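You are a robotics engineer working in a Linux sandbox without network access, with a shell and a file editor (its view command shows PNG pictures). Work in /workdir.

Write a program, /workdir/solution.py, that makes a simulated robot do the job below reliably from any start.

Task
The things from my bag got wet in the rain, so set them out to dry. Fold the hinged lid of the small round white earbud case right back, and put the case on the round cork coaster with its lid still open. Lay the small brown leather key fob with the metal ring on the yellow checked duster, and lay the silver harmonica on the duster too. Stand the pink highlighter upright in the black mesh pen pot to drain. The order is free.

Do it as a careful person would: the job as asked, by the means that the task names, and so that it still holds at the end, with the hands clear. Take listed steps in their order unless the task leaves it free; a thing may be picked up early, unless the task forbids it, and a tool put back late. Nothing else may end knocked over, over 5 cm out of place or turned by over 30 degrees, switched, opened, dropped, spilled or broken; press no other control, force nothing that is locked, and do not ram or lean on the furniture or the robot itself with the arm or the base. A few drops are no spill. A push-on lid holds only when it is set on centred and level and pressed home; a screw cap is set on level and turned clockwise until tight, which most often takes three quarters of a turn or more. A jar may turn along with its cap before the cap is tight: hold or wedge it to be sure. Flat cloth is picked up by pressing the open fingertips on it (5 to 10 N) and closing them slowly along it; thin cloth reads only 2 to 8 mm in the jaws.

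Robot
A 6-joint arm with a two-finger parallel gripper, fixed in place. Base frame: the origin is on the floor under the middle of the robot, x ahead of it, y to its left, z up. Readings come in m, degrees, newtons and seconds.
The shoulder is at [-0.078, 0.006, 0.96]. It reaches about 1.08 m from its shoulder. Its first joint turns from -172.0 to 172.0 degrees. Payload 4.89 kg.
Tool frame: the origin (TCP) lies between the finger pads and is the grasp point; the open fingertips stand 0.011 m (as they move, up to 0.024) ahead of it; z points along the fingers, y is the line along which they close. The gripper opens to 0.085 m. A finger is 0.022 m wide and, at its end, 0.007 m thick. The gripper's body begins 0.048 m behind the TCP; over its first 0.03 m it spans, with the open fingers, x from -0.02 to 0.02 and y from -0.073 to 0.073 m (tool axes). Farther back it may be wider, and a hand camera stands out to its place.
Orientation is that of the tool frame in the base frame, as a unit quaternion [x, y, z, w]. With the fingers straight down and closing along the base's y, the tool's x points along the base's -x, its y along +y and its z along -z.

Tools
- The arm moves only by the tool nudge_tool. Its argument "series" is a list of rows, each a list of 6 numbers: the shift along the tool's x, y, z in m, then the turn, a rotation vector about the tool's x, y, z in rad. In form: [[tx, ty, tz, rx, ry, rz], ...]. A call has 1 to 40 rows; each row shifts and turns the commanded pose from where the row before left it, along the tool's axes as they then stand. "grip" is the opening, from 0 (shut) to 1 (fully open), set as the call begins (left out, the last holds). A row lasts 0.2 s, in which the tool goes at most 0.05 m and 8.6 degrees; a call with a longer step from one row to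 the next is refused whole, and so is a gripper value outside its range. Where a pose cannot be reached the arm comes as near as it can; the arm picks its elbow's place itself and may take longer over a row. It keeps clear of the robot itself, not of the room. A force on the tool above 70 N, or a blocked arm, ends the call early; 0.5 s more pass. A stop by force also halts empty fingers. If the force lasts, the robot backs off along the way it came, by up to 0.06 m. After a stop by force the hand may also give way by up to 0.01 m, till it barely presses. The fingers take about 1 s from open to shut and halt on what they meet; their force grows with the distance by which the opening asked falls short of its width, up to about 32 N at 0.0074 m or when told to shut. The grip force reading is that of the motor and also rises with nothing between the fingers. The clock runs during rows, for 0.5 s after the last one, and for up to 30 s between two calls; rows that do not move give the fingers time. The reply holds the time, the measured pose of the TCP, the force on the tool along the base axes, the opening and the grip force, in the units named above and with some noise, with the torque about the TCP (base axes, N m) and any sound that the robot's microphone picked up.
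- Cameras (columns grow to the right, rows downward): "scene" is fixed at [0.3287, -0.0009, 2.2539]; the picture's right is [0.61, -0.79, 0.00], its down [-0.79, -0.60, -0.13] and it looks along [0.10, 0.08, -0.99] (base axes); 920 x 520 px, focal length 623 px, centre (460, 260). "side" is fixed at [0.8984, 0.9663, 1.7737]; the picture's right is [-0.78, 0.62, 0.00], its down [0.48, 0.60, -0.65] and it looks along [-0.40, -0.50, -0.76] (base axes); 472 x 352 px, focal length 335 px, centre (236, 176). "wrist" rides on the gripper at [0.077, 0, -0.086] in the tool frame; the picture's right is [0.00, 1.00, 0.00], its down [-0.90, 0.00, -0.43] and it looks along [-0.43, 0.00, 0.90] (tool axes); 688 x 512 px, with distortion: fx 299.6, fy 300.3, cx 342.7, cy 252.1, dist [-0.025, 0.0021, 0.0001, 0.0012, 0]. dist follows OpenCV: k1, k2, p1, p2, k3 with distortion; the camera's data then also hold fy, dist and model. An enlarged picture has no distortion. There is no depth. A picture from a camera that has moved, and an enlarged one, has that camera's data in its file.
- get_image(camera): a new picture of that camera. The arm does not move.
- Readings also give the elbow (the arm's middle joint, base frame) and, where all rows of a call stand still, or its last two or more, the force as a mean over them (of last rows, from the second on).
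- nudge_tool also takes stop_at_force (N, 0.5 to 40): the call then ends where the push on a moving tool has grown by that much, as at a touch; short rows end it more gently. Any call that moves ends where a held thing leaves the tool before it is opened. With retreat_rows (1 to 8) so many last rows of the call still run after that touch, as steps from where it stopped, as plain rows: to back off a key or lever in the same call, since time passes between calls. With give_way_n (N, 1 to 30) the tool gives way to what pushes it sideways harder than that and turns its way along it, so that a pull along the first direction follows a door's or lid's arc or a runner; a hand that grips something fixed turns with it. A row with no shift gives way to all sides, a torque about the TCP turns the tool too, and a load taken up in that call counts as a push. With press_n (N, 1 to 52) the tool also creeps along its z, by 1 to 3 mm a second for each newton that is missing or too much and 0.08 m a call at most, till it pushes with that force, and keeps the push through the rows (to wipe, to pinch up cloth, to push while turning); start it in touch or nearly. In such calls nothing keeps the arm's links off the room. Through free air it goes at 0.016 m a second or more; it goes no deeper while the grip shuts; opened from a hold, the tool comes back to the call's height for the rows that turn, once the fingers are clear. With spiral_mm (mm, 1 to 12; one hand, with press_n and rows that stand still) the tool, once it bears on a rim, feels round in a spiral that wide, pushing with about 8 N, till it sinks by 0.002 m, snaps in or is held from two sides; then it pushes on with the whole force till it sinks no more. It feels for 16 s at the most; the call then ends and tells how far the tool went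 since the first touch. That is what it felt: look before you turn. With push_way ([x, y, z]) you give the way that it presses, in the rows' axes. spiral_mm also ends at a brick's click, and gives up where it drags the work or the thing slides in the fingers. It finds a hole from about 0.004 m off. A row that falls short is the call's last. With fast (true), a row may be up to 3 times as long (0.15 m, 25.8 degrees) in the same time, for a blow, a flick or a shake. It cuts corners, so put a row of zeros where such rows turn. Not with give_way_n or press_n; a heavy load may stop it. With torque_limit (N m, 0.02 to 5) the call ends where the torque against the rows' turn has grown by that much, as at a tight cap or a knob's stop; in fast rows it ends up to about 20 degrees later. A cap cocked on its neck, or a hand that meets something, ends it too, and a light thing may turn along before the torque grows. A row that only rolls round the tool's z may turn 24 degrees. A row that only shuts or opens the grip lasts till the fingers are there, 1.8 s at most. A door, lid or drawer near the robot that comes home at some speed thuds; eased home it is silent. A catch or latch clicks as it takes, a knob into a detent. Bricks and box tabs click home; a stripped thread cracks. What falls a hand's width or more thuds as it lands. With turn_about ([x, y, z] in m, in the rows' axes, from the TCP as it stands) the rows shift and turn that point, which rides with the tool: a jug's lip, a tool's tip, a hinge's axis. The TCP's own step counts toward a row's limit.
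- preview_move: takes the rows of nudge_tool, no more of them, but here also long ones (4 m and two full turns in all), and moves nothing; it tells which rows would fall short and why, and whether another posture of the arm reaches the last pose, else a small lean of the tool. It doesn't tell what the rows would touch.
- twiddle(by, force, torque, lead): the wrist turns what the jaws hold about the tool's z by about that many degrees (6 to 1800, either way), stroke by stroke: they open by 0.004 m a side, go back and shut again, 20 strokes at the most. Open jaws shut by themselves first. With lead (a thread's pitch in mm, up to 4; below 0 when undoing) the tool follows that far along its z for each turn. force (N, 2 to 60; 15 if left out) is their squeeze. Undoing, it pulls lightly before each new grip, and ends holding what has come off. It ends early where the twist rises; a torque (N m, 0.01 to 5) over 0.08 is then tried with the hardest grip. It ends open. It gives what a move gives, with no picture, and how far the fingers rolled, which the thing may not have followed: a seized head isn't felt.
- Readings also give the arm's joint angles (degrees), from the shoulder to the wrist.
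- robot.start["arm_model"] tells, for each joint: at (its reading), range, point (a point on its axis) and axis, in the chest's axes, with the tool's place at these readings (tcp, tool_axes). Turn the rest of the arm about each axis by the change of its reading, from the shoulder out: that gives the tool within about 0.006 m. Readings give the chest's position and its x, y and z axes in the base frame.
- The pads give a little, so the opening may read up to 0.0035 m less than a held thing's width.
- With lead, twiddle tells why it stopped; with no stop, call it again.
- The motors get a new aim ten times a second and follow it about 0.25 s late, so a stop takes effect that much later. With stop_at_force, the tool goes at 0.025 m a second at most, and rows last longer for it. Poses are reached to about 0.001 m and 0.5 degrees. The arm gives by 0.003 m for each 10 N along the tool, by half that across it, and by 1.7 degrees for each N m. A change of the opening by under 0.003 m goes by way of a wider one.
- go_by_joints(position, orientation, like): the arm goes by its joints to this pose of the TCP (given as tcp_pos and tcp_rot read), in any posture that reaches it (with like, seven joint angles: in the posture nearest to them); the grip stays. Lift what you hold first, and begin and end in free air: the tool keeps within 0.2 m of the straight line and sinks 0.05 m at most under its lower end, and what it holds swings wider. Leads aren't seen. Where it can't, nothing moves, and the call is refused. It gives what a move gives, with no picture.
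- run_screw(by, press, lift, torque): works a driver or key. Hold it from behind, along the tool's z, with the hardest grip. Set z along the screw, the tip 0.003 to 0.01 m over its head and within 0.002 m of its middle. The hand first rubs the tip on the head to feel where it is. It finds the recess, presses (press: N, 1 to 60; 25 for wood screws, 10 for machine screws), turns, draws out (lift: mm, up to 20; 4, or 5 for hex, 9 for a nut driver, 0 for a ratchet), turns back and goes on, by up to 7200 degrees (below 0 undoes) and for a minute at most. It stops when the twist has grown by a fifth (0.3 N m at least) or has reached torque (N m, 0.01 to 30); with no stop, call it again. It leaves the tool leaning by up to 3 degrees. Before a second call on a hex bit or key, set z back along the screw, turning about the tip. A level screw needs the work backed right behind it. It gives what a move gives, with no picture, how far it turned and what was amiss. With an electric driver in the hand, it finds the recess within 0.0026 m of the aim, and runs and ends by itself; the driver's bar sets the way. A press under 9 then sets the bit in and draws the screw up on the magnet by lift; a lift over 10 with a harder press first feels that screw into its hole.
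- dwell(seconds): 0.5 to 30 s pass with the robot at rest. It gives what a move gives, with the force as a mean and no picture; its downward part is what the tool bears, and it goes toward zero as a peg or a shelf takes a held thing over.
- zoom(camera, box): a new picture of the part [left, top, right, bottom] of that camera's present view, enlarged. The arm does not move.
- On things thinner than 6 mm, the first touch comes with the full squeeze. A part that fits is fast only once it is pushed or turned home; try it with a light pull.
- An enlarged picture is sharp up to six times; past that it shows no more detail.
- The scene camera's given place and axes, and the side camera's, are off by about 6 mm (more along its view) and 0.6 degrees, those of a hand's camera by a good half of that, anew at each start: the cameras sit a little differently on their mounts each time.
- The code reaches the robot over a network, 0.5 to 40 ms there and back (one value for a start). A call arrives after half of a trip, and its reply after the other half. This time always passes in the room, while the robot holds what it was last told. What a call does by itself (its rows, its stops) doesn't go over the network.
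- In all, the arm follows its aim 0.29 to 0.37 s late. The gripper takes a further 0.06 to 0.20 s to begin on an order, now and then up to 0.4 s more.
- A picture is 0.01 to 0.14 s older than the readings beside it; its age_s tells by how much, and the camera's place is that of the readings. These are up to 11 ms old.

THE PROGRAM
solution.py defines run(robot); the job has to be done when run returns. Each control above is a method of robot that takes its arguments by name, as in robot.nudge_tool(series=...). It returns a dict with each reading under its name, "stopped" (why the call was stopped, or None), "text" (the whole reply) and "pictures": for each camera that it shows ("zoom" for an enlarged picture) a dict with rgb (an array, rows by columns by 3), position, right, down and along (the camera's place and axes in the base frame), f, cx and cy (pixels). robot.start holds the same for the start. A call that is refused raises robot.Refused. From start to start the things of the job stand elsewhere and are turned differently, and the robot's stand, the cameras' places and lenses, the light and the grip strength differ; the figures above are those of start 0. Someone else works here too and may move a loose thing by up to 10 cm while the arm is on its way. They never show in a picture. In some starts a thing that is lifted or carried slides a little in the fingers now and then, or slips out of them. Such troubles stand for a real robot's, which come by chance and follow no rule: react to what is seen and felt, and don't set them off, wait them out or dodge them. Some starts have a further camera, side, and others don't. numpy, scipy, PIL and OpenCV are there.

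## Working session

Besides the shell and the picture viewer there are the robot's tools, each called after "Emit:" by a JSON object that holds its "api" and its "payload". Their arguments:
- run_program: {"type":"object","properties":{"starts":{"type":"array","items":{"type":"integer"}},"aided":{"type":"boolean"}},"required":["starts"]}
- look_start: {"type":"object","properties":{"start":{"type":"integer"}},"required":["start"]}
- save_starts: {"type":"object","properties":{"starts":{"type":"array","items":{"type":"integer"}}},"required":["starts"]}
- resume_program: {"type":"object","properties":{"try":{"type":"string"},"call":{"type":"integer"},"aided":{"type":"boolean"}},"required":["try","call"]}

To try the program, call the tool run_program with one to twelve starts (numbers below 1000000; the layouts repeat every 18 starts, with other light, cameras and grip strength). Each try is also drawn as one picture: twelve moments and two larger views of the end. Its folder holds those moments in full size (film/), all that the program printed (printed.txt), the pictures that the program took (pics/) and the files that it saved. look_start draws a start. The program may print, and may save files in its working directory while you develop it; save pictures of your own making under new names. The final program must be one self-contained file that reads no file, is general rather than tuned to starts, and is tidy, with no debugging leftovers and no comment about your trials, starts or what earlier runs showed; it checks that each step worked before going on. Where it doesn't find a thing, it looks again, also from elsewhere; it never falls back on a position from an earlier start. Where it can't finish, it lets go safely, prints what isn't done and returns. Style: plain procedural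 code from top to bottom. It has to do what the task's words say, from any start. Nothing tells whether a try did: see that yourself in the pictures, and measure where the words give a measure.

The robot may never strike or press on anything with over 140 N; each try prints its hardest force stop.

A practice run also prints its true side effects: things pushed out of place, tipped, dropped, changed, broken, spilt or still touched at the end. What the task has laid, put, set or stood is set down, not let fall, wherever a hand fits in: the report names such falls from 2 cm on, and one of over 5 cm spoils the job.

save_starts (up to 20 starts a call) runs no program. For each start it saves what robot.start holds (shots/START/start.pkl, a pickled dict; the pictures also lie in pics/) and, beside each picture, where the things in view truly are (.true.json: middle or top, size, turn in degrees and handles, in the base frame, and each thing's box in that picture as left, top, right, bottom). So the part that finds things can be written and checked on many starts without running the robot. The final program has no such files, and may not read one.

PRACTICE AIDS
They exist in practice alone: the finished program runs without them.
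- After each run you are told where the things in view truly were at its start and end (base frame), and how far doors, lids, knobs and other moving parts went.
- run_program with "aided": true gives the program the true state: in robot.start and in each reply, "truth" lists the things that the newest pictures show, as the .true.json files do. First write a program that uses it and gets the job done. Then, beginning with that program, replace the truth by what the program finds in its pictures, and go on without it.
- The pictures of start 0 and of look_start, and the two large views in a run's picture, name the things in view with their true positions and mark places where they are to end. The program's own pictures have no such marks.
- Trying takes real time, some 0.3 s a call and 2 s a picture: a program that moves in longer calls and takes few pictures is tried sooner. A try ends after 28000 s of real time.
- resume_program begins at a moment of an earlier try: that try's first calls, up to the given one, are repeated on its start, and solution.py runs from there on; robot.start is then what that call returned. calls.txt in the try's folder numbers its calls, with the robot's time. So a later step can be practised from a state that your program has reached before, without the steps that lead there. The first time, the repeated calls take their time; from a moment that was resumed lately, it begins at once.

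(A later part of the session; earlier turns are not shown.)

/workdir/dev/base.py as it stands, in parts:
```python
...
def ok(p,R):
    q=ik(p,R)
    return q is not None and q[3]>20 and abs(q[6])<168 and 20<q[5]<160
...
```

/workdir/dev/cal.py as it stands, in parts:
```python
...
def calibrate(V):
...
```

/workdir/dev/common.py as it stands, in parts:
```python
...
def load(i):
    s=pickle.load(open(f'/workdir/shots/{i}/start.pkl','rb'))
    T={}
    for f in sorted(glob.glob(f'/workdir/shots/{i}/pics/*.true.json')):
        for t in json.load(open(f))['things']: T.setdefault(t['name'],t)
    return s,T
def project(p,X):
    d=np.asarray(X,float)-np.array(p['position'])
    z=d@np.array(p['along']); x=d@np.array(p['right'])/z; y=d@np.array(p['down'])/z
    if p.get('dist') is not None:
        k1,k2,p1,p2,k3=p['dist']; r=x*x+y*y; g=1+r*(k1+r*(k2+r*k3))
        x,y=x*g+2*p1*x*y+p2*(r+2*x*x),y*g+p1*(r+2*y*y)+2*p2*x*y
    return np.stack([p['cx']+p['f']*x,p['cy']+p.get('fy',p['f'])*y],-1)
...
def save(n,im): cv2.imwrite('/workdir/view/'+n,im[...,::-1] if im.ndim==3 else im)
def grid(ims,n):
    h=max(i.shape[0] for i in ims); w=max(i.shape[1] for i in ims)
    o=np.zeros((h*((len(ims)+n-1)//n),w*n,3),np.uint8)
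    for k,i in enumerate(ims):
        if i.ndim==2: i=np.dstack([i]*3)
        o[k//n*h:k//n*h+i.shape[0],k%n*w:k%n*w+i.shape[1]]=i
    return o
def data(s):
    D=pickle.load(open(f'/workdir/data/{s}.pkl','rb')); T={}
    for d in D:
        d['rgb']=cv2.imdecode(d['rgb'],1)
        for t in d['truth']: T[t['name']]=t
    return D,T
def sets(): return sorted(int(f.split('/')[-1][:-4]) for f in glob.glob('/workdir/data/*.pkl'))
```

View /workdir/view/a.jpg

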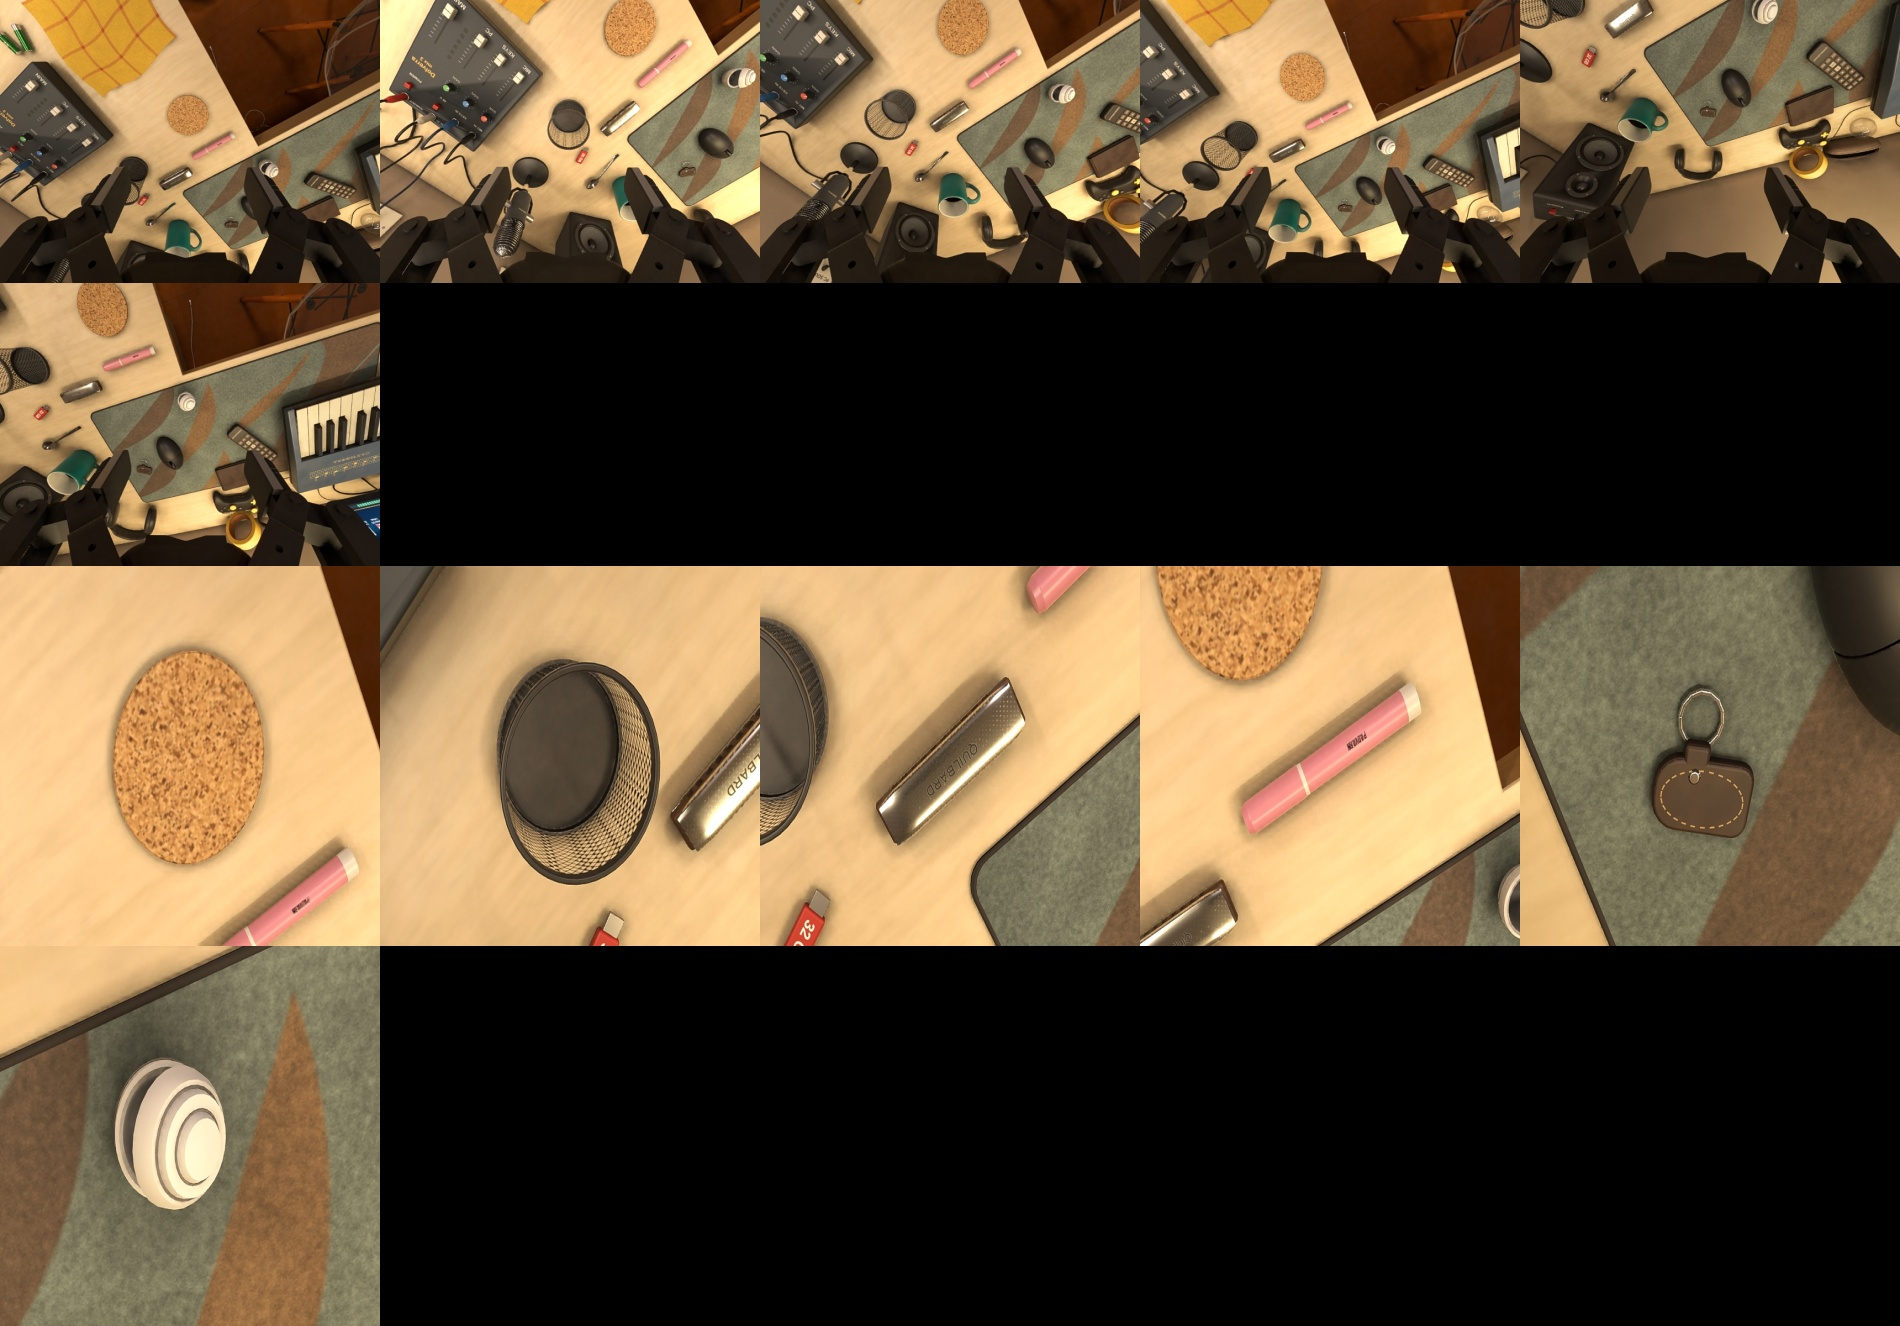

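```bash
cd /workdir/dev; cat > st.py <<'E'
from cal import *
import os
def fixed(s):
    D,T=data(s); f=f'../data/{s}.npy'
    if not os.path.exists(f): np.save(f,calibrate([d for d in D if d['tag'][:3] in('cal','ful')]))
    x=np.load(f)
    for p in D:
        if p['tag'] in('scene','tile'): continue
        A=np.c_[p['right'],p['down'],p['along']]; p['position']=p['position']+A@x[:3]
        p['right'],p['down'],p['along']=(A@Rot.from_rotvec(x[3:]).as_matrix()).T
    return D,T
HAND=np.ones((512,688),np.uint8)
cv2.fillPoly(HAND,[np.int32([(0,395),(100,360),(205,288),(243,288),(248,370),(215,445),(473,445),(440,370),(445,288),(483,288),(588,360),(688,395),(688,512),(0,512)])],0)
desk=.75; CELL=.004; O=np.array([-.3,-.3]); N=400
def pair(a,b):
    A,B=a['position'],b['position']; base=np.linalg.norm((B-A)[:2]); e=(B-A)*[1,1,0]/base; n=np.array([-e[1],e[0],0]); H=(A[2]+B[2])/2-desk
    res=.0016; nd=128
    mid=(A+B)/2+ (a['along']+b['along'])*.1; mid[2]=desk
    s,t=np.meshgrid(np.arange(-230-nd,230)*res,np.arange(-230,230)*res)
    G=mid+s[...,None]*e+t[...,None]*n
    im=[];ok=[]
    for p in (a,b):
        uv=project(p,G).astype(np.float32)-.5
        i=cv2.remap(p['rgb'],uv,None,cv2.INTER_LINEAR,borderMode=cv2.BORDER_REPLICATE).astype(np.float32)
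        m=cv2.remap(HAND,uv,None,cv2.INTER_NEAREST)
        im.append(np.log(i+25)); ok.append(cv2.erode(m,np.ones((7,7)))>0)
    both=ok[0]&ok[1]
    im[1]+=np.median((im[0]-im[1])[both],0)
    im=[np.uint8(np.clip((i-3.2)*100,0,255)) for i in im]
    sg=cv2.StereoSGBM_create(-4,nd,5,P1=400,P2=2400,disp12MaxDiff=1,preFilterCap=31,uniquenessRatio=12,speckleWindowSize=50,speckleRange=1,mode=cv2.STEREO_SGBM_MODE_HH)
    d=sg.compute(im[0],im[1])/16
    r,c=np.nonzero((d>-3)&ok[0]); d=d[r,c]; c2=np.clip(np.round(c-d).astype(int),0,s.shape[1]-1)
    k=ok[1][r,c2]&(abs(im[0][r,c].astype(int)-im[1][r,c2]).max(1)<25)
    r,c,d=r[k],c[k],d[k]*res
    return G[r,c]+(A-G[r,c])*(d/(base+d))[:,None]
def raster(X):
    h=np.full((N,N),-1.,np.float32); i=np.round((X[:,:2]-O)/CELL).astype(int); k=((i>=0)&(i<N)).all(1)
    np.maximum.at(h,(i[k,1],i[k,0]),X[k,2]-desk); return h
def show(h):
    c=cv2.applyColorMap(np.uint8(np.sqrt(np.clip(h/.25,0,1))*255),cv2.COLORMAP_TURBO)[...,::-1].copy(); c[h<-.5]=128
    return cv2.resize(c[90:350,65:320][::-1],None,fx=2,fy=2,interpolation=cv2.INTER_NEAREST)
from scipy.spatial import cKDTree
if __name__=='__main__':
  ims=[]
  for s in sets()[:3]:
    D,T=fixed(s); W=[d for d in D if d['tag'][:3]=='ful']; C=[]; t=time.time()
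    for k in range(0,len(W),3):
        c=[pair(W[k+i],W[k+(i+1)%3]) for i in range(3)]
        C.append(np.vstack([c[i][cKDTree(c[(i+1)%3]).query(c[i],distance_upper_bound=.003)[0]<1] for i in range(3)]))
    print(time.time()-t)
    ims+=[show(raster(np.vstack(C))),show(raster(C[3]))]
  save('a.jpg',grid(ims[::2]+ims[1::2],3))
E
python3 st.py
```

```text
29431 0.69 0.19 [2.7 0.4 1.5] [ 0.28 -0.02  0.14] 0.7531
6.89267635345459
24998 0.68 0.21 [ 0.4 -0.7  0.2] [ 0.15  0.09 -0.15] 0.7534
7.8377063274383545
25194 0.65 0.21 [ 0.6 -1.6 -3.5] [-0.08  0.25 -0.03] 0.7528
6.7921462059021
```

View /workdir/view/a.jpg

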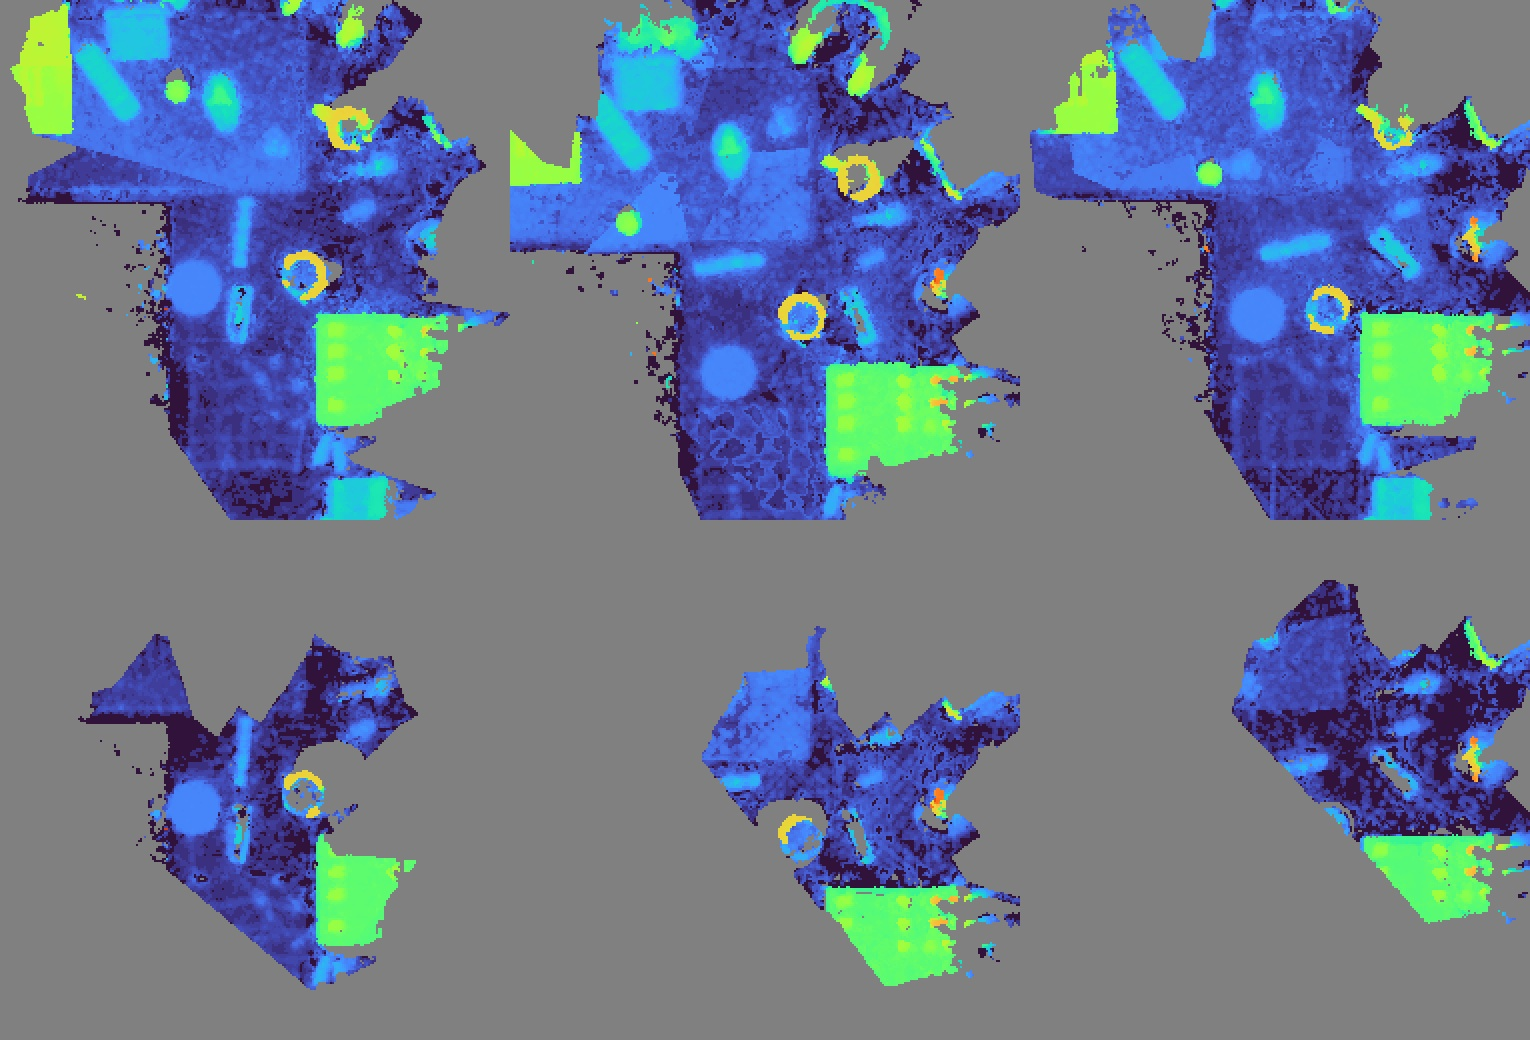

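```bash
cd /workdir/dev; cat > shape.py <<'E'
from st import *
def objview(p,t,z,hx,hy,res):
    a=np.radians(t['yaw']); u=np.array([np.cos(a),np.sin(a),0]); v=np.array([-u[1],u[0],0]); c=np.array(t['centre']); c[2]=z
    s,w=np.meshgrid(np.arange(-hx,hx,res),np.arange(hy,-hy,-res))
    im=cv2.remap(p['rgb'],project(p,c+s[...,None]*u+w[...,None]*v).astype(np.float32)-.5,None,cv2.INTER_CUBIC)
    for x in np.arange(0,2*hx,.005):
        for y in np.arange(0,2*hy,.005): cv2.circle(im,(int(round(x/res)),int(round(y/res))),3 if abs(x-hx)+abs(y-hy)<1e-4 else 1,(0,255,255),-1)
    return im
D,T=fixed(25)
Z=lambda n:[d for d in D if d['tag']=='zoom '+n]
a=objview(Z('key fob')[0],T['key fob'],.759,.03,.03,.0001)
b=objview(Z('harmonica')[0],T['harmonica'],.764,.07,.0225,.00015)
c=objview(Z('highlighter')[0],T['highlighter'],.7585,.07,.0225,.00015)
d=cv2.imread('../runs/002_start16/pics/010_zoom.png')[40:440,200:500,::-1][::-1,::-1]
save('a.jpg',np.hstack([a[:600],np.vstack([b[:300],c[:300]]),cv2.resize(d,(450,600))]))
E
python3 shape.py
```

```text
26161 0.66 0.2 [-3.  -0.4  1. ] [-0.09  0.56  0.07] 0.7538
```

View /workdir/view/a.jpg

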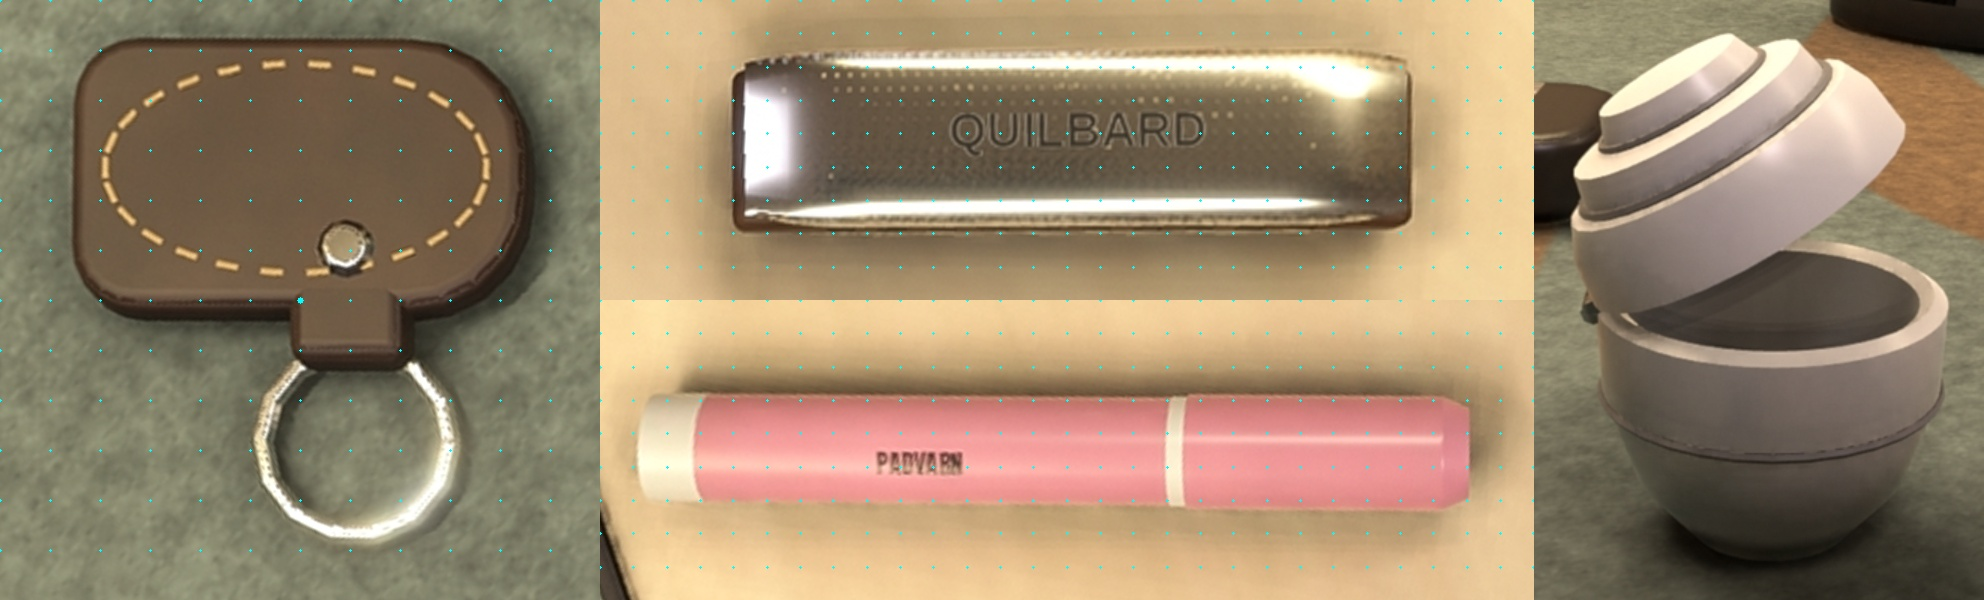

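```bash
cd /workdir/dev; cat > p0_head.py <<'E'
"""Set the wet things out to dry.

The hand camera surveys the desk, calibrates itself and builds a height map.
Each thing is found by its colour and outline and measured by fitting an edge
model to enlarged pictures.  Grasps, paths and set-downs are chosen for reach
and clearance.  Every step is checked, and repeated where it did not work.

Lengths are in metres and angles in degrees; a pose is a 4 x 4 matrix.
"""
import itertools
from types import SimpleNamespace

import cv2
import numpy as np
from scipy import fft, ndimage
from scipy.optimize import least_squares
from scipy.spatial import ConvexHull, cKDTree
from scipy.spatial.transform import Rotation

CASE, FOB, HARMONICA, PEN = "earbud case", "key fob", "harmonica", "highlighter"
COASTER, DUSTER, POT = "coaster", "duster", "pen pot"
X, Y, Z = np.eye(3)

world = SimpleNamespace()


# ---------------------------------------------------------------- geometry

def shift(offset):
    pose = np.eye(4)
    pose[:3, 3] = offset
    return pose


def turn(axis, angle, about=(0, 0, 0)):
    """The pose that turns by `angle` round `axis` through the point `about`."""
    pose = np.eye(4)
    pose[:3, :3] = cv2.Rodrigues(np.radians(angle) * np.asarray(axis, float))[0]
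    pose[:3, 3] = about - pose[:3, :3] @ about
    return pose


def moved(pose, points):
    return points @ pose[:3, :3].T + pose[:3, 3]


def placed_at(pose, point):
    return shift(point - pose[:3, 3]) @ pose


def unit(vectors):
    return vectors / (np.linalg.norm(vectors, axis=-1, keepdims=True) + 1e-12)


def heading(vector):
    return np.degrees(np.arctan2(vector[1], vector[0]))


def lean(vector):
    """The angle between a unit vector and straight up."""
    return np.degrees(np.arccos(np.clip(vector[2], -1, 1)))


def wrapped(angle):
    return (angle + 180) % 360 - 180


def twist(a, b):
    """The rotation vector (rad) from pose a to pose b, in the axes of a."""
    return Rotation.from_matrix(a[:3, :3].T @ b[:3, :3]).as_rotvec()


def gap(a, b):
    """The distance and the angle between two poses."""
    return np.linalg.norm(a[:3, 3] - b[:3, 3]), np.degrees(np.linalg.norm(twist(a, b)))


E
cat > p1_shapes.py <<'E'
# ---------------------------------------------------------------- the shapes of the things

def ring(radius, z, count=36):
    angles = np.linspace(0, 2 * np.pi, count + 1)
    return np.c_[radius * np.cos(angles), radius * np.sin(angles), np.full(count + 1, z)]


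def lathe(*profile):
    return np.vstack([ring(radius, z, 24)[:-1] for radius, z in profile])


def corners(x, y, z):
    return np.array(list(itertools.product((-x, x), (-y, y), (-z, z))))


def spaced(line, step):
    """Evenly spaced points of a polyline, each with its direction."""
    run = np.r_[0, np.cumsum(np.linalg.norm(np.diff(line, axis=0), axis=1))]
    at = np.arange(step / 2, run[-1], step)
    index = np.searchsorted(run, at) - 1
    way = unit(line[index + 1] - line[index])
    return np.c_[line[index] + way * (at - run[index])[:, None], way]


def part(solids, lines, pose=np.eye(4)):
    """A rigid part, given in mm: convex solids, and lines that show on them."""
    solids = [moved(pose, solid / 1000) for solid in solids]
    faces = [np.unique(ConvexHull(solid).equations.round(6), axis=0) for solid in solids]
    marks = [spaced(moved(pose, np.array(line) / 1000), 0.002) for line in lines]
    return SimpleNamespace(solids=solids, faces=faces, marks=np.vstack(marks + [np.zeros((0, 6))]))


def leather():
    """The fob's tag: a slab with two tight and two wide corners."""
    return np.vstack([lathe((radius, -2.5), (radius, 2.5)) + (x, side * (13.3 - radius), 0)
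                      for radius, x in ((7, -15.7), (11.5, 11.2)) for side in (-1, 1)])


# The case has its origin under its foot, x to the front, and the lid as a second part.
HINGE = np.array([-0.019, 0, 0.027])
LID_OPEN = 105
SHAPES = {
    CASE: [part([lathe((9, 0), (14, 4.5), (17.3, 10), (19, 16), (19, 27))],
                [ring(19, 27), ring(16.3, 27)]),
           part([lathe((19, 27), (18, 35.5)), lathe((15.3, 35.5), (14.5, 40.5)),
                 lathe((9.7, 40.5), (9, 44.5))],
                [ring(19, 27), ring(18, 35.5), ring(14.5, 40.5), ring(9, 44.5)])],
    FOB: [part([leather()],
               [ring(1, 3) * (19.1, 10.4, 1), ring(8.3, 0) + (4.8, -27.3, 0),
                ring(10.3, 0) + (4.8, -27.3, 0),
                [(-0.7, -13, 2), (-0.7, -19, 2), (10.3, -19, 2), (10.3, -13, 2)]])],
    HARMONICA: [part([np.vstack([corners(51, 12.8, 3.5), corners(45, 12.8, 7.5), corners(44, 9, 10.3)])], [])],
    PEN: [part([lathe((7.5, -61), (8, -52), (8.4, 21), (8.4, 57), (6.8, 61))],
               [ring(8.2, -52), ring(8.4, 19), ring(8.4, 21.5)], turn(Y, 90))],
    COASTER: [part([lathe((50, 0), (50, 6))], [])],
    POT: [part([], [ring(40, 96.5), ring(37, 96.5), ring(35, 5)])],
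}


def parts_of(name, lid):
    """The parts of a thing, each with its pose in the thing's own frame."""
    return list(zip(SHAPES[name], (np.eye(4), turn(-Y, lid, HINGE))))


def body_points(name, lid=0):
    return np.vstack([moved(pose, np.vstack(piece.solids + [piece.marks[:, :3]]))
                      for piece, pose in parts_of(name, lid)])


def visible_edges(name, pose, lid, eye):
    """The edge points that an eye sees, their directions and the number of their part."""
    pieces = [(piece, pose @ local) for piece, local in parts_of(name, lid)]
    rows = []
    for number, (piece, place) in enumerate(pieces):
        own_eye = moved(np.linalg.inv(place), eye)
        ahead = unit(-own_eye)
        across = unit(np.cross(ahead, (0.53, 0.84, 0.11)))
        axes = np.c_[across, np.cross(ahead, across), ahead]
        edges = [piece.marks]
        for solid in piece.solids:
            seen = (solid - own_eye) @ axes
            outline = cv2.convexHull(np.float32(seen[:, :2] / seen[:, 2:]), returnPoints=False).ravel()
            edges.append(spaced(solid[np.r_[outline, outline[0]]], 0.002))
        edges = np.vstack(edges)
        rows.append(np.c_[moved(place, edges[:, :3]), edges[:, 3:] @ place[:3, :3].T,
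                          np.full(len(edges), number)])
    rows = np.vstack(rows)
    for piece, place in pieces:
        back = np.linalg.inv(place)
        for faces in piece.faces:
            near = moved(back, rows[:, :3]) @ faces[:, :3].T + faces[:, 3] + 0.0004
            slope = moved(back, eye) @ faces[:, :3].T + faces[:, 3] - near
            crossing = -near / (slope + 1e-12)
            enters = np.where(slope < 0, crossing, 0).max(1)
            leaves = np.where(slope >= 0, crossing, 1).min(1)
            rows = rows[enters >= leaves]
    return rows[:, :3], rows[:, 3:6], rows[:, 6]


E
cat > p2_pics.py <<'E'
# ---------------------------------------------------------------- pictures

def as_view(picture):
    """A picture with its camera; pixel centres lie on whole numbers."""
    lens = np.array([[picture["f"], 0, picture["cx"] - 0.5],
                     [0, picture.get("fy", picture["f"]), picture["cy"] - 0.5], [0, 0, 1]])
    return SimpleNamespace(
        rgb=np.ascontiguousarray(picture["rgb"], np.uint8), lens=lens,
        dist=np.array(picture.get("dist", np.zeros(5)), float), eye=np.array(picture["position"], float),
        axes=np.c_[picture["right"], picture["down"], picture["along"]],
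        clear=np.ones(picture["rgb"].shape[:2], np.uint8))


def remount(view, mount):
    """Correct a view for the way the camera really sits on the hand."""
    view.eye = view.eye + view.axes @ mount[:3]
    view.axes = view.axes @ cv2.Rodrigues(mount[3:])[0]


def pixels(view, points):
    seen = (points - view.eye) @ view.axes
    depth = np.maximum(seen[..., 2], 1e-3)
    x, y = np.clip(seen[..., 0] / depth, -3, 3), np.clip(seen[..., 1] / depth, -3, 3)
    k1, k2, p1, p2, k3 = view.dist
    r2 = x * x + y * y
    gain = 1 + r2 * (k1 + r2 * (k2 + r2 * k3))
    x, y = (x * gain + 2 * p1 * x * y + p2 * (r2 + 2 * x * x),
            y * gain + 2 * p2 * x * y + p1 * (r2 + 2 * y * y))
    return np.float32(np.stack([x, y], -1) * view.lens.diagonal()[:2] + view.lens[:2, 2])


def rays(view, spots):
    """The directions, in the camera's axes, in which pixels look."""
    flat = cv2.undistortPoints(np.float64(spots).reshape(-1, 1, 2), view.lens, view.dist).reshape(-1, 2)
    return unit(np.c_[flat, np.ones(len(flat))])


def sample(view, grid):
    """The colours that a view shows at a grid of points, and where it does show them."""
    spots = pixels(view, grid)
    return (cv2.remap(view.rgb, spots, None, cv2.INTER_LINEAR, borderMode=cv2.BORDER_REPLICATE),
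            cv2.remap(view.clear, spots, None, cv2.INTER_NEAREST) > 0)


def level_grid(centre, count, step):
    run = (np.arange(count) - count // 2) * step
    return centre + run[None, :, None] * X + run[:, None, None] * Y


def edge_field(rgb, blur, soft):
    """Edges as complex numbers: strength from 0 to 1, at twice the gradient's angle."""
    smooth = cv2.GaussianBlur(np.log(np.float32(rgb) + 40), (0, 0), blur)
    slope = (cv2.Sobel(smooth, -1, 1, 0) + 1j * cv2.Sobel(smooth, -1, 0, 1)) / 8
    field = (slope ** 2).mean(2)
    size = np.sqrt(np.abs(field))
    return np.complex64(field / ((size + soft) * np.hypot(size, soft / 2)))


def blurred(field, sigma):
    return cv2.GaussianBlur(field.real, (0, 0), sigma) + 1j * cv2.GaussianBlur(field.imag, (0, 0), sigma)


E
cat > p3_fit.py <<'E'
# ---------------------------------------------------------------- measuring a thing

def resting_poses(name):
    """The ways in which a thing may rest on the level z = 0, each with its lid's angle."""
    rolls = {FOB: (0, 180), HARMONICA: (0, 90)}.get(name, (0,))
    lids = (0, 30, 55, 80, LID_OPEN) if name == CASE else (0,)
    yaws = {CASE: range(0, 360, 15), FOB: range(0, 360, 6), HARMONICA: range(0, 180, 3),
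            PEN: range(0, 360, 3)}.get(name, (0,))
    ways = []
    for roll, lid in itertools.product(rolls, lids):
        rest = shift(-Z * moved(turn(X, roll), body_points(name, lid))[:, 2].min() * (name != POT)) @ turn(X, roll)
        ways += [(turn(Z, yaw) @ rest, lid) for yaw in yaws]
    return ways


def edge_stencil(name, pose, lid, eye, centre, count, step):
    """The spectrum of a thing's edges as an eye sees them on a level grid round `centre`."""
    points, ways, _ = visible_edges(name, pose, lid, eye)
    both = np.stack([points, points + ways * 1e-4]) - eye
    flat = (eye + both * (centre[2] - eye[2]) / both[..., 2:] - centre)[..., :2] / step
    way = unit(flat[1] - flat[0])
    cell = np.round(flat[0]).astype(int) % count
    stencil = np.zeros((count, count), np.complex64)
    np.add.at(stencil, (cell[:, 1], cell[:, 0]), -(way[:, 0] + 1j * way[:, 1]) ** 2 / len(way))
    return np.conj(fft.fft2(stencil))


def rough_fits(name, views, spot, ways, reach):
    """The best few of the resting poses, each moved to where it matches within `reach` of a spot."""
    count, step = (160, 0.001) if name in (CASE, FOB) else (192, 0.0013)
    centre = spot + Z * LOOKS[name].level
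    fine = level_grid(centre - (X + Y) * step / 4, 2 * count, step / 2)
    spectra = []
    for view in views:
        rgb, shown = sample(view, fine)
        field = edge_field(rgb, 1, 0.02) * ndimage.binary_erosion(shown, iterations=3)
        spectra.append(fft.fft2(blurred(field, 2).reshape(count, 2, count, 2).mean((1, 3))))
    offsets = level_grid(np.zeros(3), count, step)
    within = np.linalg.norm(offsets, axis=2) <= reach
    fits = []
    for rest, lid in ways:
        pose = shift(spot) @ rest
        match = fft.ifft2(sum(spectrum * edge_stencil(name, pose, lid, view.eye, centre, count, step)
                              for view, spectrum in zip(views, spectra))).real[within]
        fits.append((match.max(), shift(offsets[within][match.argmax()]) @ pose, lid))
    best = []
    for _, pose, lid in sorted(fits, key=lambda fit: -fit[0]):
        if len(best) < 6 and all(gap(pose, other)[1] > 20 or lid != its_lid for other, its_lid in best):
            best.append((pose, lid))
    return best


def edge_profiles(view, points, ways, offsets):
    """How strongly a picture shows each edge at offsets across it, and the way across."""
    if not hasattr(view, "edges"):
        field = edge_field(view.rgb, 1, 0.015)
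        view.edges = np.dstack([field.real, field.imag])
    across = unit(np.cross(ways, points - view.eye))
    way = unit(pixels(view, points + ways * 1e-3) - pixels(view, points))
    wanted = -(way[:, 0] + 1j * way[:, 1]) ** 2
    spots = pixels(view, points[:, None] + across[:, None] * offsets[:, None])
    field = cv2.remap(view.edges, spots, None, cv2.INTER_LINEAR)
    field = field[..., 0] + 1j * field[..., 1]
    agreement = np.maximum((field * np.conj(wanted)[:, None]).real, 0) / (np.abs(field) + 1e-6)
    shown = cv2.remap(view.clear, spots, None, cv2.INTER_NEAREST).all(1)
    return np.abs(field) * agreement ** 3, across, shown


def refined(name, views, pose, lid, free, widths=(2, 1.5, 1, 0.7, 0.5, 0.4, 0.4)):
    """Pull a thing's edge model on to the pictures' edges, ever more narrowly (widths in mm).

    `free` marks what may change: x, y, z, the turns about them, and the lid.
    """
    arm = 0.03
    for width in np.array(widths) / 1000:
        offsets = np.linspace(-3, 3, 31) * width
        profiles, levers = [], []
        for view in views:
            points, ways, on_lid = visible_edges(name, pose, lid, view.eye)
            profile, across, shown = edge_profiles(view, points, ways, offsets)
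            swing = np.cross(points - moved(pose, HINGE), across) @ -pose[:3, 1] * on_lid
            profiles.append(profile[shown])
            levers.append(np.c_[across, np.cross(points - pose[:3, 3], across) / arm, swing / arm][shown])
        profiles, levers = np.vstack(profiles), np.vstack(levers) * free
        if len(levers) < 25:
            return SimpleNamespace(pose=pose, lid=lid, score=0.0)
        change = np.zeros(7)
        for _ in range(8):
            pull = profiles ** 3 * np.exp(-0.5 * ((offsets - (levers @ change)[:, None]) / width) ** 2)
            weight = pull.max(1) / (pull.max(1) + 0.03)
            aim = pull @ offsets / (pull.sum(1) + 1e-9)
            change = np.linalg.solve(levers.T * weight @ levers + 0.05 * np.eye(7), levers.T @ (weight * aim))
        pose = shift(change[:3]) @ turn(change[3:6] / arm, np.degrees(1), pose[:3, 3]) @ pose
        lid = lid + np.degrees(change[6] / arm)
    score = (profiles * (np.abs(offsets - (levers @ change)[:, None]) < 0.0006)).max(1).mean()
    return SimpleNamespace(pose=pose, lid=lid, score=float(score))


E
cat > v.py <<'E'
from common import *
import time,os
for f in ['p0_head','p1_shapes','p2_pics','p3_fit']: exec(open(f'/workdir/dev/{f}.py').read())
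LOOKS={n:SimpleNamespace(level=l) for n,l in [(CASE,.04),(FOB,.005),(HARMONICA,.012),(PEN,.008),(COASTER,.006),(POT,.096)]}
from st import fixed
def true_pose(T,n):
    t=T[n]; P=shift(t['centre'])@turn(Z,t['yaw'])
    return P@{CASE:shift([0,0,-.0135])@turn(Z,-90),FOB:shift([0,.013,0]),COASTER:shift([0,0,-.003]),POT:shift([0,0,-.049])}.get(n,np.eye(4))
def draw(v,n,f,size=300):
    im=v.rgb.copy(); uv=pixels(v,visible_edges(n,f.pose,f.lid,v.eye)[0])
    c=(uv.min(0)+uv.max(0))/2; k=size/(1.2*np.ptp(uv,axis=0).max())
    im=cv2.warpAffine(im,np.array([[k,0,size/2-k*c[0]],[0,k,size/2-k*c[1]]]),(size,size),flags=cv2.INTER_CUBIC)
    for p in (uv-c)*k+size/2: cv2.circle(im,tuple(np.int32(p*8)),8,(0,255,0),-1,cv2.LINE_AA,3)
    return im
E
cat > t1.py <<'E'
from v import *
ims=[]
for s in sets():
    D,T=fixed(s)
    for n in SHAPES:
        V=[as_view(d) for d in D if d['tag'].startswith('zoom '+n)]; P=true_pose(T,n); t=time.time()
        spot=np.r_[P[:2,3]+[.008,-.006],.753 if n in(CASE,FOB) else .75]
        F=sorted([refined(n,V,p,l,[1,1,1,0,0,1,1]) for p,l in rough_fits(n,V,spot,resting_poses(n),.04)],key=lambda f:-f.score); f=F[0]
        print(s,n[:6],((f.pose-P)[:3,3]*1000).round(1),np.degrees(twist(P,f.pose)).round(1)[2] if n not in(POT,COASTER) else '',round(f.lid,1),[round(f.score,2) for f in F[:4]],round(time.time()-t,1))
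        if s in(18,24): ims.append(draw(V[0],n,f,320))
save('a.jpg',grid(ims,6))
E
python3 t1.py
```

```text
18 earbud [ 0.  -4.6 14.6] -173.2 -25.7 [0.77, 0.77, 0.77, 0.77] 2.4
18 key fo [ 1.2 -0.  -2.5] 0.7 0.0 [0.68, 0.49, 0.49, 0.47] 1.2
18 harmon [-0.3 -0.6 -2.4] -0.3 0.0 [0.72, 0.65, 0.28, 0.27] 1.1
18 highli [ 0.3 -1.6  0.3] 0.3 0.0 [0.61, 0.53, 0.3, 0.25] 1.4
18 coaste [ 0.4 -1.3  1.1]  0.0 [0.7] 0.3
18 pen po [ 0.1 -2.1  4.1]  0.0 [0.7] 0.3
19 earbud [-0.2 -0.3 -1.7] 0.5 27.9 [0.77, 0.77, 0.77, 0.61] 2.4
19 key fo [ 0.2  0.1 -2.2] 2.3 0.0 [0.68, 0.51, 0.51, 0.47] 1.1
19 harmon [-0.9 -1.1 -1. ] -0.7 0.0 [0.72, 0.67, 0.32, 0.29] 1.2
19 highli [-0.  -0.6  0.6] -0.1 0.0 [0.63, 0.55, 0.21, 0.2] 1.2
19 coaste [-0.7 -1.   1.6]  0.0 [0.69] 0.2
19 pen po [-0.6 -1.9  2.9]  0.0 [0.68] 0.2
20 earbud [-0.2  0.8 -1.8] -1.4 27.2 [0.76, 0.76, 0.76, 0.64] 1.6
20 key fo [-0.5  0.8 -1.5] 0.5 0.0 [0.68, 0.51, 0.5, 0.46] 0.7
20 harmon [ 0.3  0.5 -2.1] 0.3 0.0 [0.79, 0.7, 0.3, 0.29] 0.8
20 highli [-0.3  0.3 -0.1] -0.1 0.0 [0.64, 0.56, 0.29, 0.27] 0.9
20 coaste [-0.3  0.   1.5]  0.0 [0.7] 0.2
20 pen po [-0.7 -0.5  4.5]  0.0 [0.69] 0.2
24739 0.67 0.2 [ 1.   0.4 -1.1] [ 0.18  0.04 -0.34] 0.7531
24 earbud [ 1.3 -0.8 -2. ] -5.7 31.6 [0.75, 0.75, 0.75, 0.59] 1.7
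24 key fo [-0.  -1.8  0.5] 1.2 0.0 [0.71, 0.54, 0.52, 0.51] 0.9
24 harmon [ 1.7  1.2 -3.3] 1.1 0.0 [0.71, 0.71, 0.65, 0.64] 0.8
24 highli [ 0.6 -0.3  0.3] 0.1 0.0 [0.67, 0.59, 0.31, 0.26] 0.8
24 coaste [ 0.7 -0.5  1.4]  0.0 [0.71] 0.2
24 pen po [ 0.3 -1.4  4.9]  0.0 [0.69] 0.2
25 earbud [ 0.   0.5 -0.9] 6.4 29.9 [0.73, 0.73, 0.73, 0.59] 1.5
25 key fo [ 0.   0.4 -0.8] 0.9 0.0 [0.7, 0.53, 0.52, 0.47] 0.7
25 harmon [-0.7  1.7  8. ] 0.3 0.0 [0.7, 0.66, 0.49, 0.33] 0.7
25 highli [0.3 1.  1.2] -0.4 0.0 [0.62, 0.49, 0.29, 0.28] 1.0
25 coaste [-0.   0.6  1.9]  0.0 [0.71] 0.3
25 pen po [-0.1 -0.5  4.8]  0.0 [0.69] 0.3
```

View /workdir/view/a.jpg

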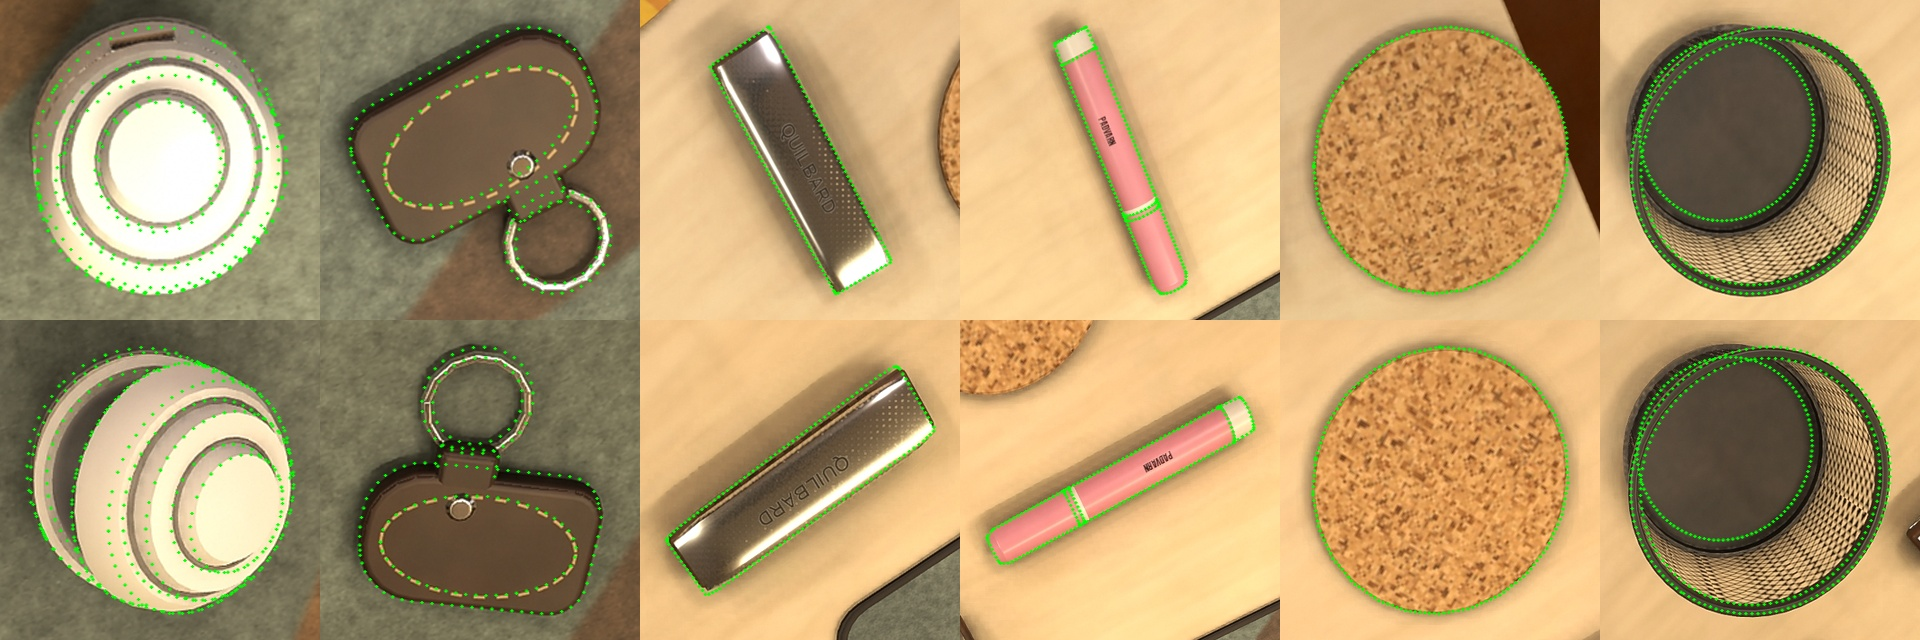

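```bash
cd /workdir/dev; cat > prof.py <<'E'
from v import *
def fileview(f):
    p=json.load(open(f+'.json')); p['rgb']=cv2.imread(f+'.png')[...,::-1]; return as_view(p)
L=[];LP=[]
for s in sets():
    D,T=fixed(s)
    L+=[[as_view(d),true_pose(T,CASE),29.7,0] for d in D if d['tag'].startswith('zoom '+CASE)]
    LP+=[[as_view(d),true_pose(T,POT),0,0] for d in D if d['tag'].startswith('zoom '+POT)]
P=shift([.1962,.714,.753])@turn(Z,-49.6)
L+=[[fileview(f'../runs/002_start16/pics/{k:03d}_zoom'),P,29.7,1] for k in (5,10,15,19)]
z=sorted(glob.glob('../runs/003_start16/pics/*zoom.png'))
L+=[[fileview(z[0][:-4]),shift([.195,.715,.753])@turn(Z,-50),103.4,1],[fileview(z[1][:-4]),shift([.526,.448,.756])@turn(Z,19),103.8,1]]
for l in L:
    v=l[0]; best=None
    for dx,dy in itertools.product((-.002,0,.002) if l[3] else (0,),repeat=2):
        f=refined(CASE,[v],shift(v.axes@[dx,dy,0])@l[1],l[2],[1,1,l[3],0,0,0,0])
        if best is None or f.score>best.score: best=f
    l[1]=best.pose; l.append(best)
print([round(l[4].score,2) for l in L])
def resp(L,name,k,rs,zs):
    num=np.zeros((len(zs),len(rs))); den=num+1e-9
    for v,P,lid,w,*_ in L:
        pl=P@parts_of(name,lid)[k][1]
        for i,z in enumerate(zs):
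            a=np.linspace(0,2*np.pi,40,endpoint=False); c=np.c_[np.cos(a),np.sin(a),0*a]
            pts=moved(pl,(rs[:,None,None]*c+Z*z).reshape(-1,3)/1000); ways=np.tile(np.cross(Z,c),(len(rs),1))@pl[:3,:3].T
            pr=edge_profiles(v,pts,ways,np.zeros(1))[0].reshape(len(rs),-1)
            num[i]+=(pr**4).mean(1)*(1+3*w); den[i]+=1+3*w
    m=num/den
    pk=np.argwhere((m==ndimage.maximum_filter(m,7))&(m>m.max()*.45))
    print(name,k,[(round(float(rs[j]),1),round(float(zs[i]),1),round(float(m[i,j]),2)) for i,j in pk if 0<i<len(zs)-1])
    return cv2.resize(np.uint8(m/m.max()*255)[::-1],(320,320),interpolation=cv2.INTER_CUBIC)
ims=[draw(l[0],CASE,l[4],320) for l in L[-6:]]
ims+=[resp(L,CASE,1,np.arange(5,21,.2),np.arange(25,47,.2)),resp(L,CASE,0,np.arange(14,21,.2),np.arange(13,29,.2)),resp(LP,POT,0,np.arange(32,43,.25),np.arange(-5,105,1.))]
save('a.jpg',grid(ims,6))
E
python3 prof.py
```

```text
[0.79, 0.77, 0.76, 0.74, 0.75, 0.82, 0.81, 0.74, 0.72, 0.72, 0.73, 0.79, 0.76, 0.7, 0.71, 0.73, 0.7, 0.71, 0.69, 0.76, 0.75]
earbud case 1 [(18.8, 27.2, 0.22), (10.4, 35.4, 0.15), (14.8, 35.8, 0.29), (17.2, 35.8, 0.21), (15.2, 38.4, 0.19), (14.2, 38.6, 0.14), (13.8, 40.4, 0.25), (5.0, 40.6, 0.18), (9.6, 40.6, 0.32), (10.0, 41.4, 0.28), (9.6, 44.0, 0.19), (8.2, 44.4, 0.22)]
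earbud case 0 [(17.0, 25.4, 0.12), (19.2, 26.6, 0.23), (16.0, 26.8, 0.25), (17.6, 27.6, 0.15), (18.8, 28.0, 0.21)]
pen pot 0 [(40.5, 1.0, 0.3), (38.8, 89.0, 0.25), (40.8, 97.0, 0.38)]
```

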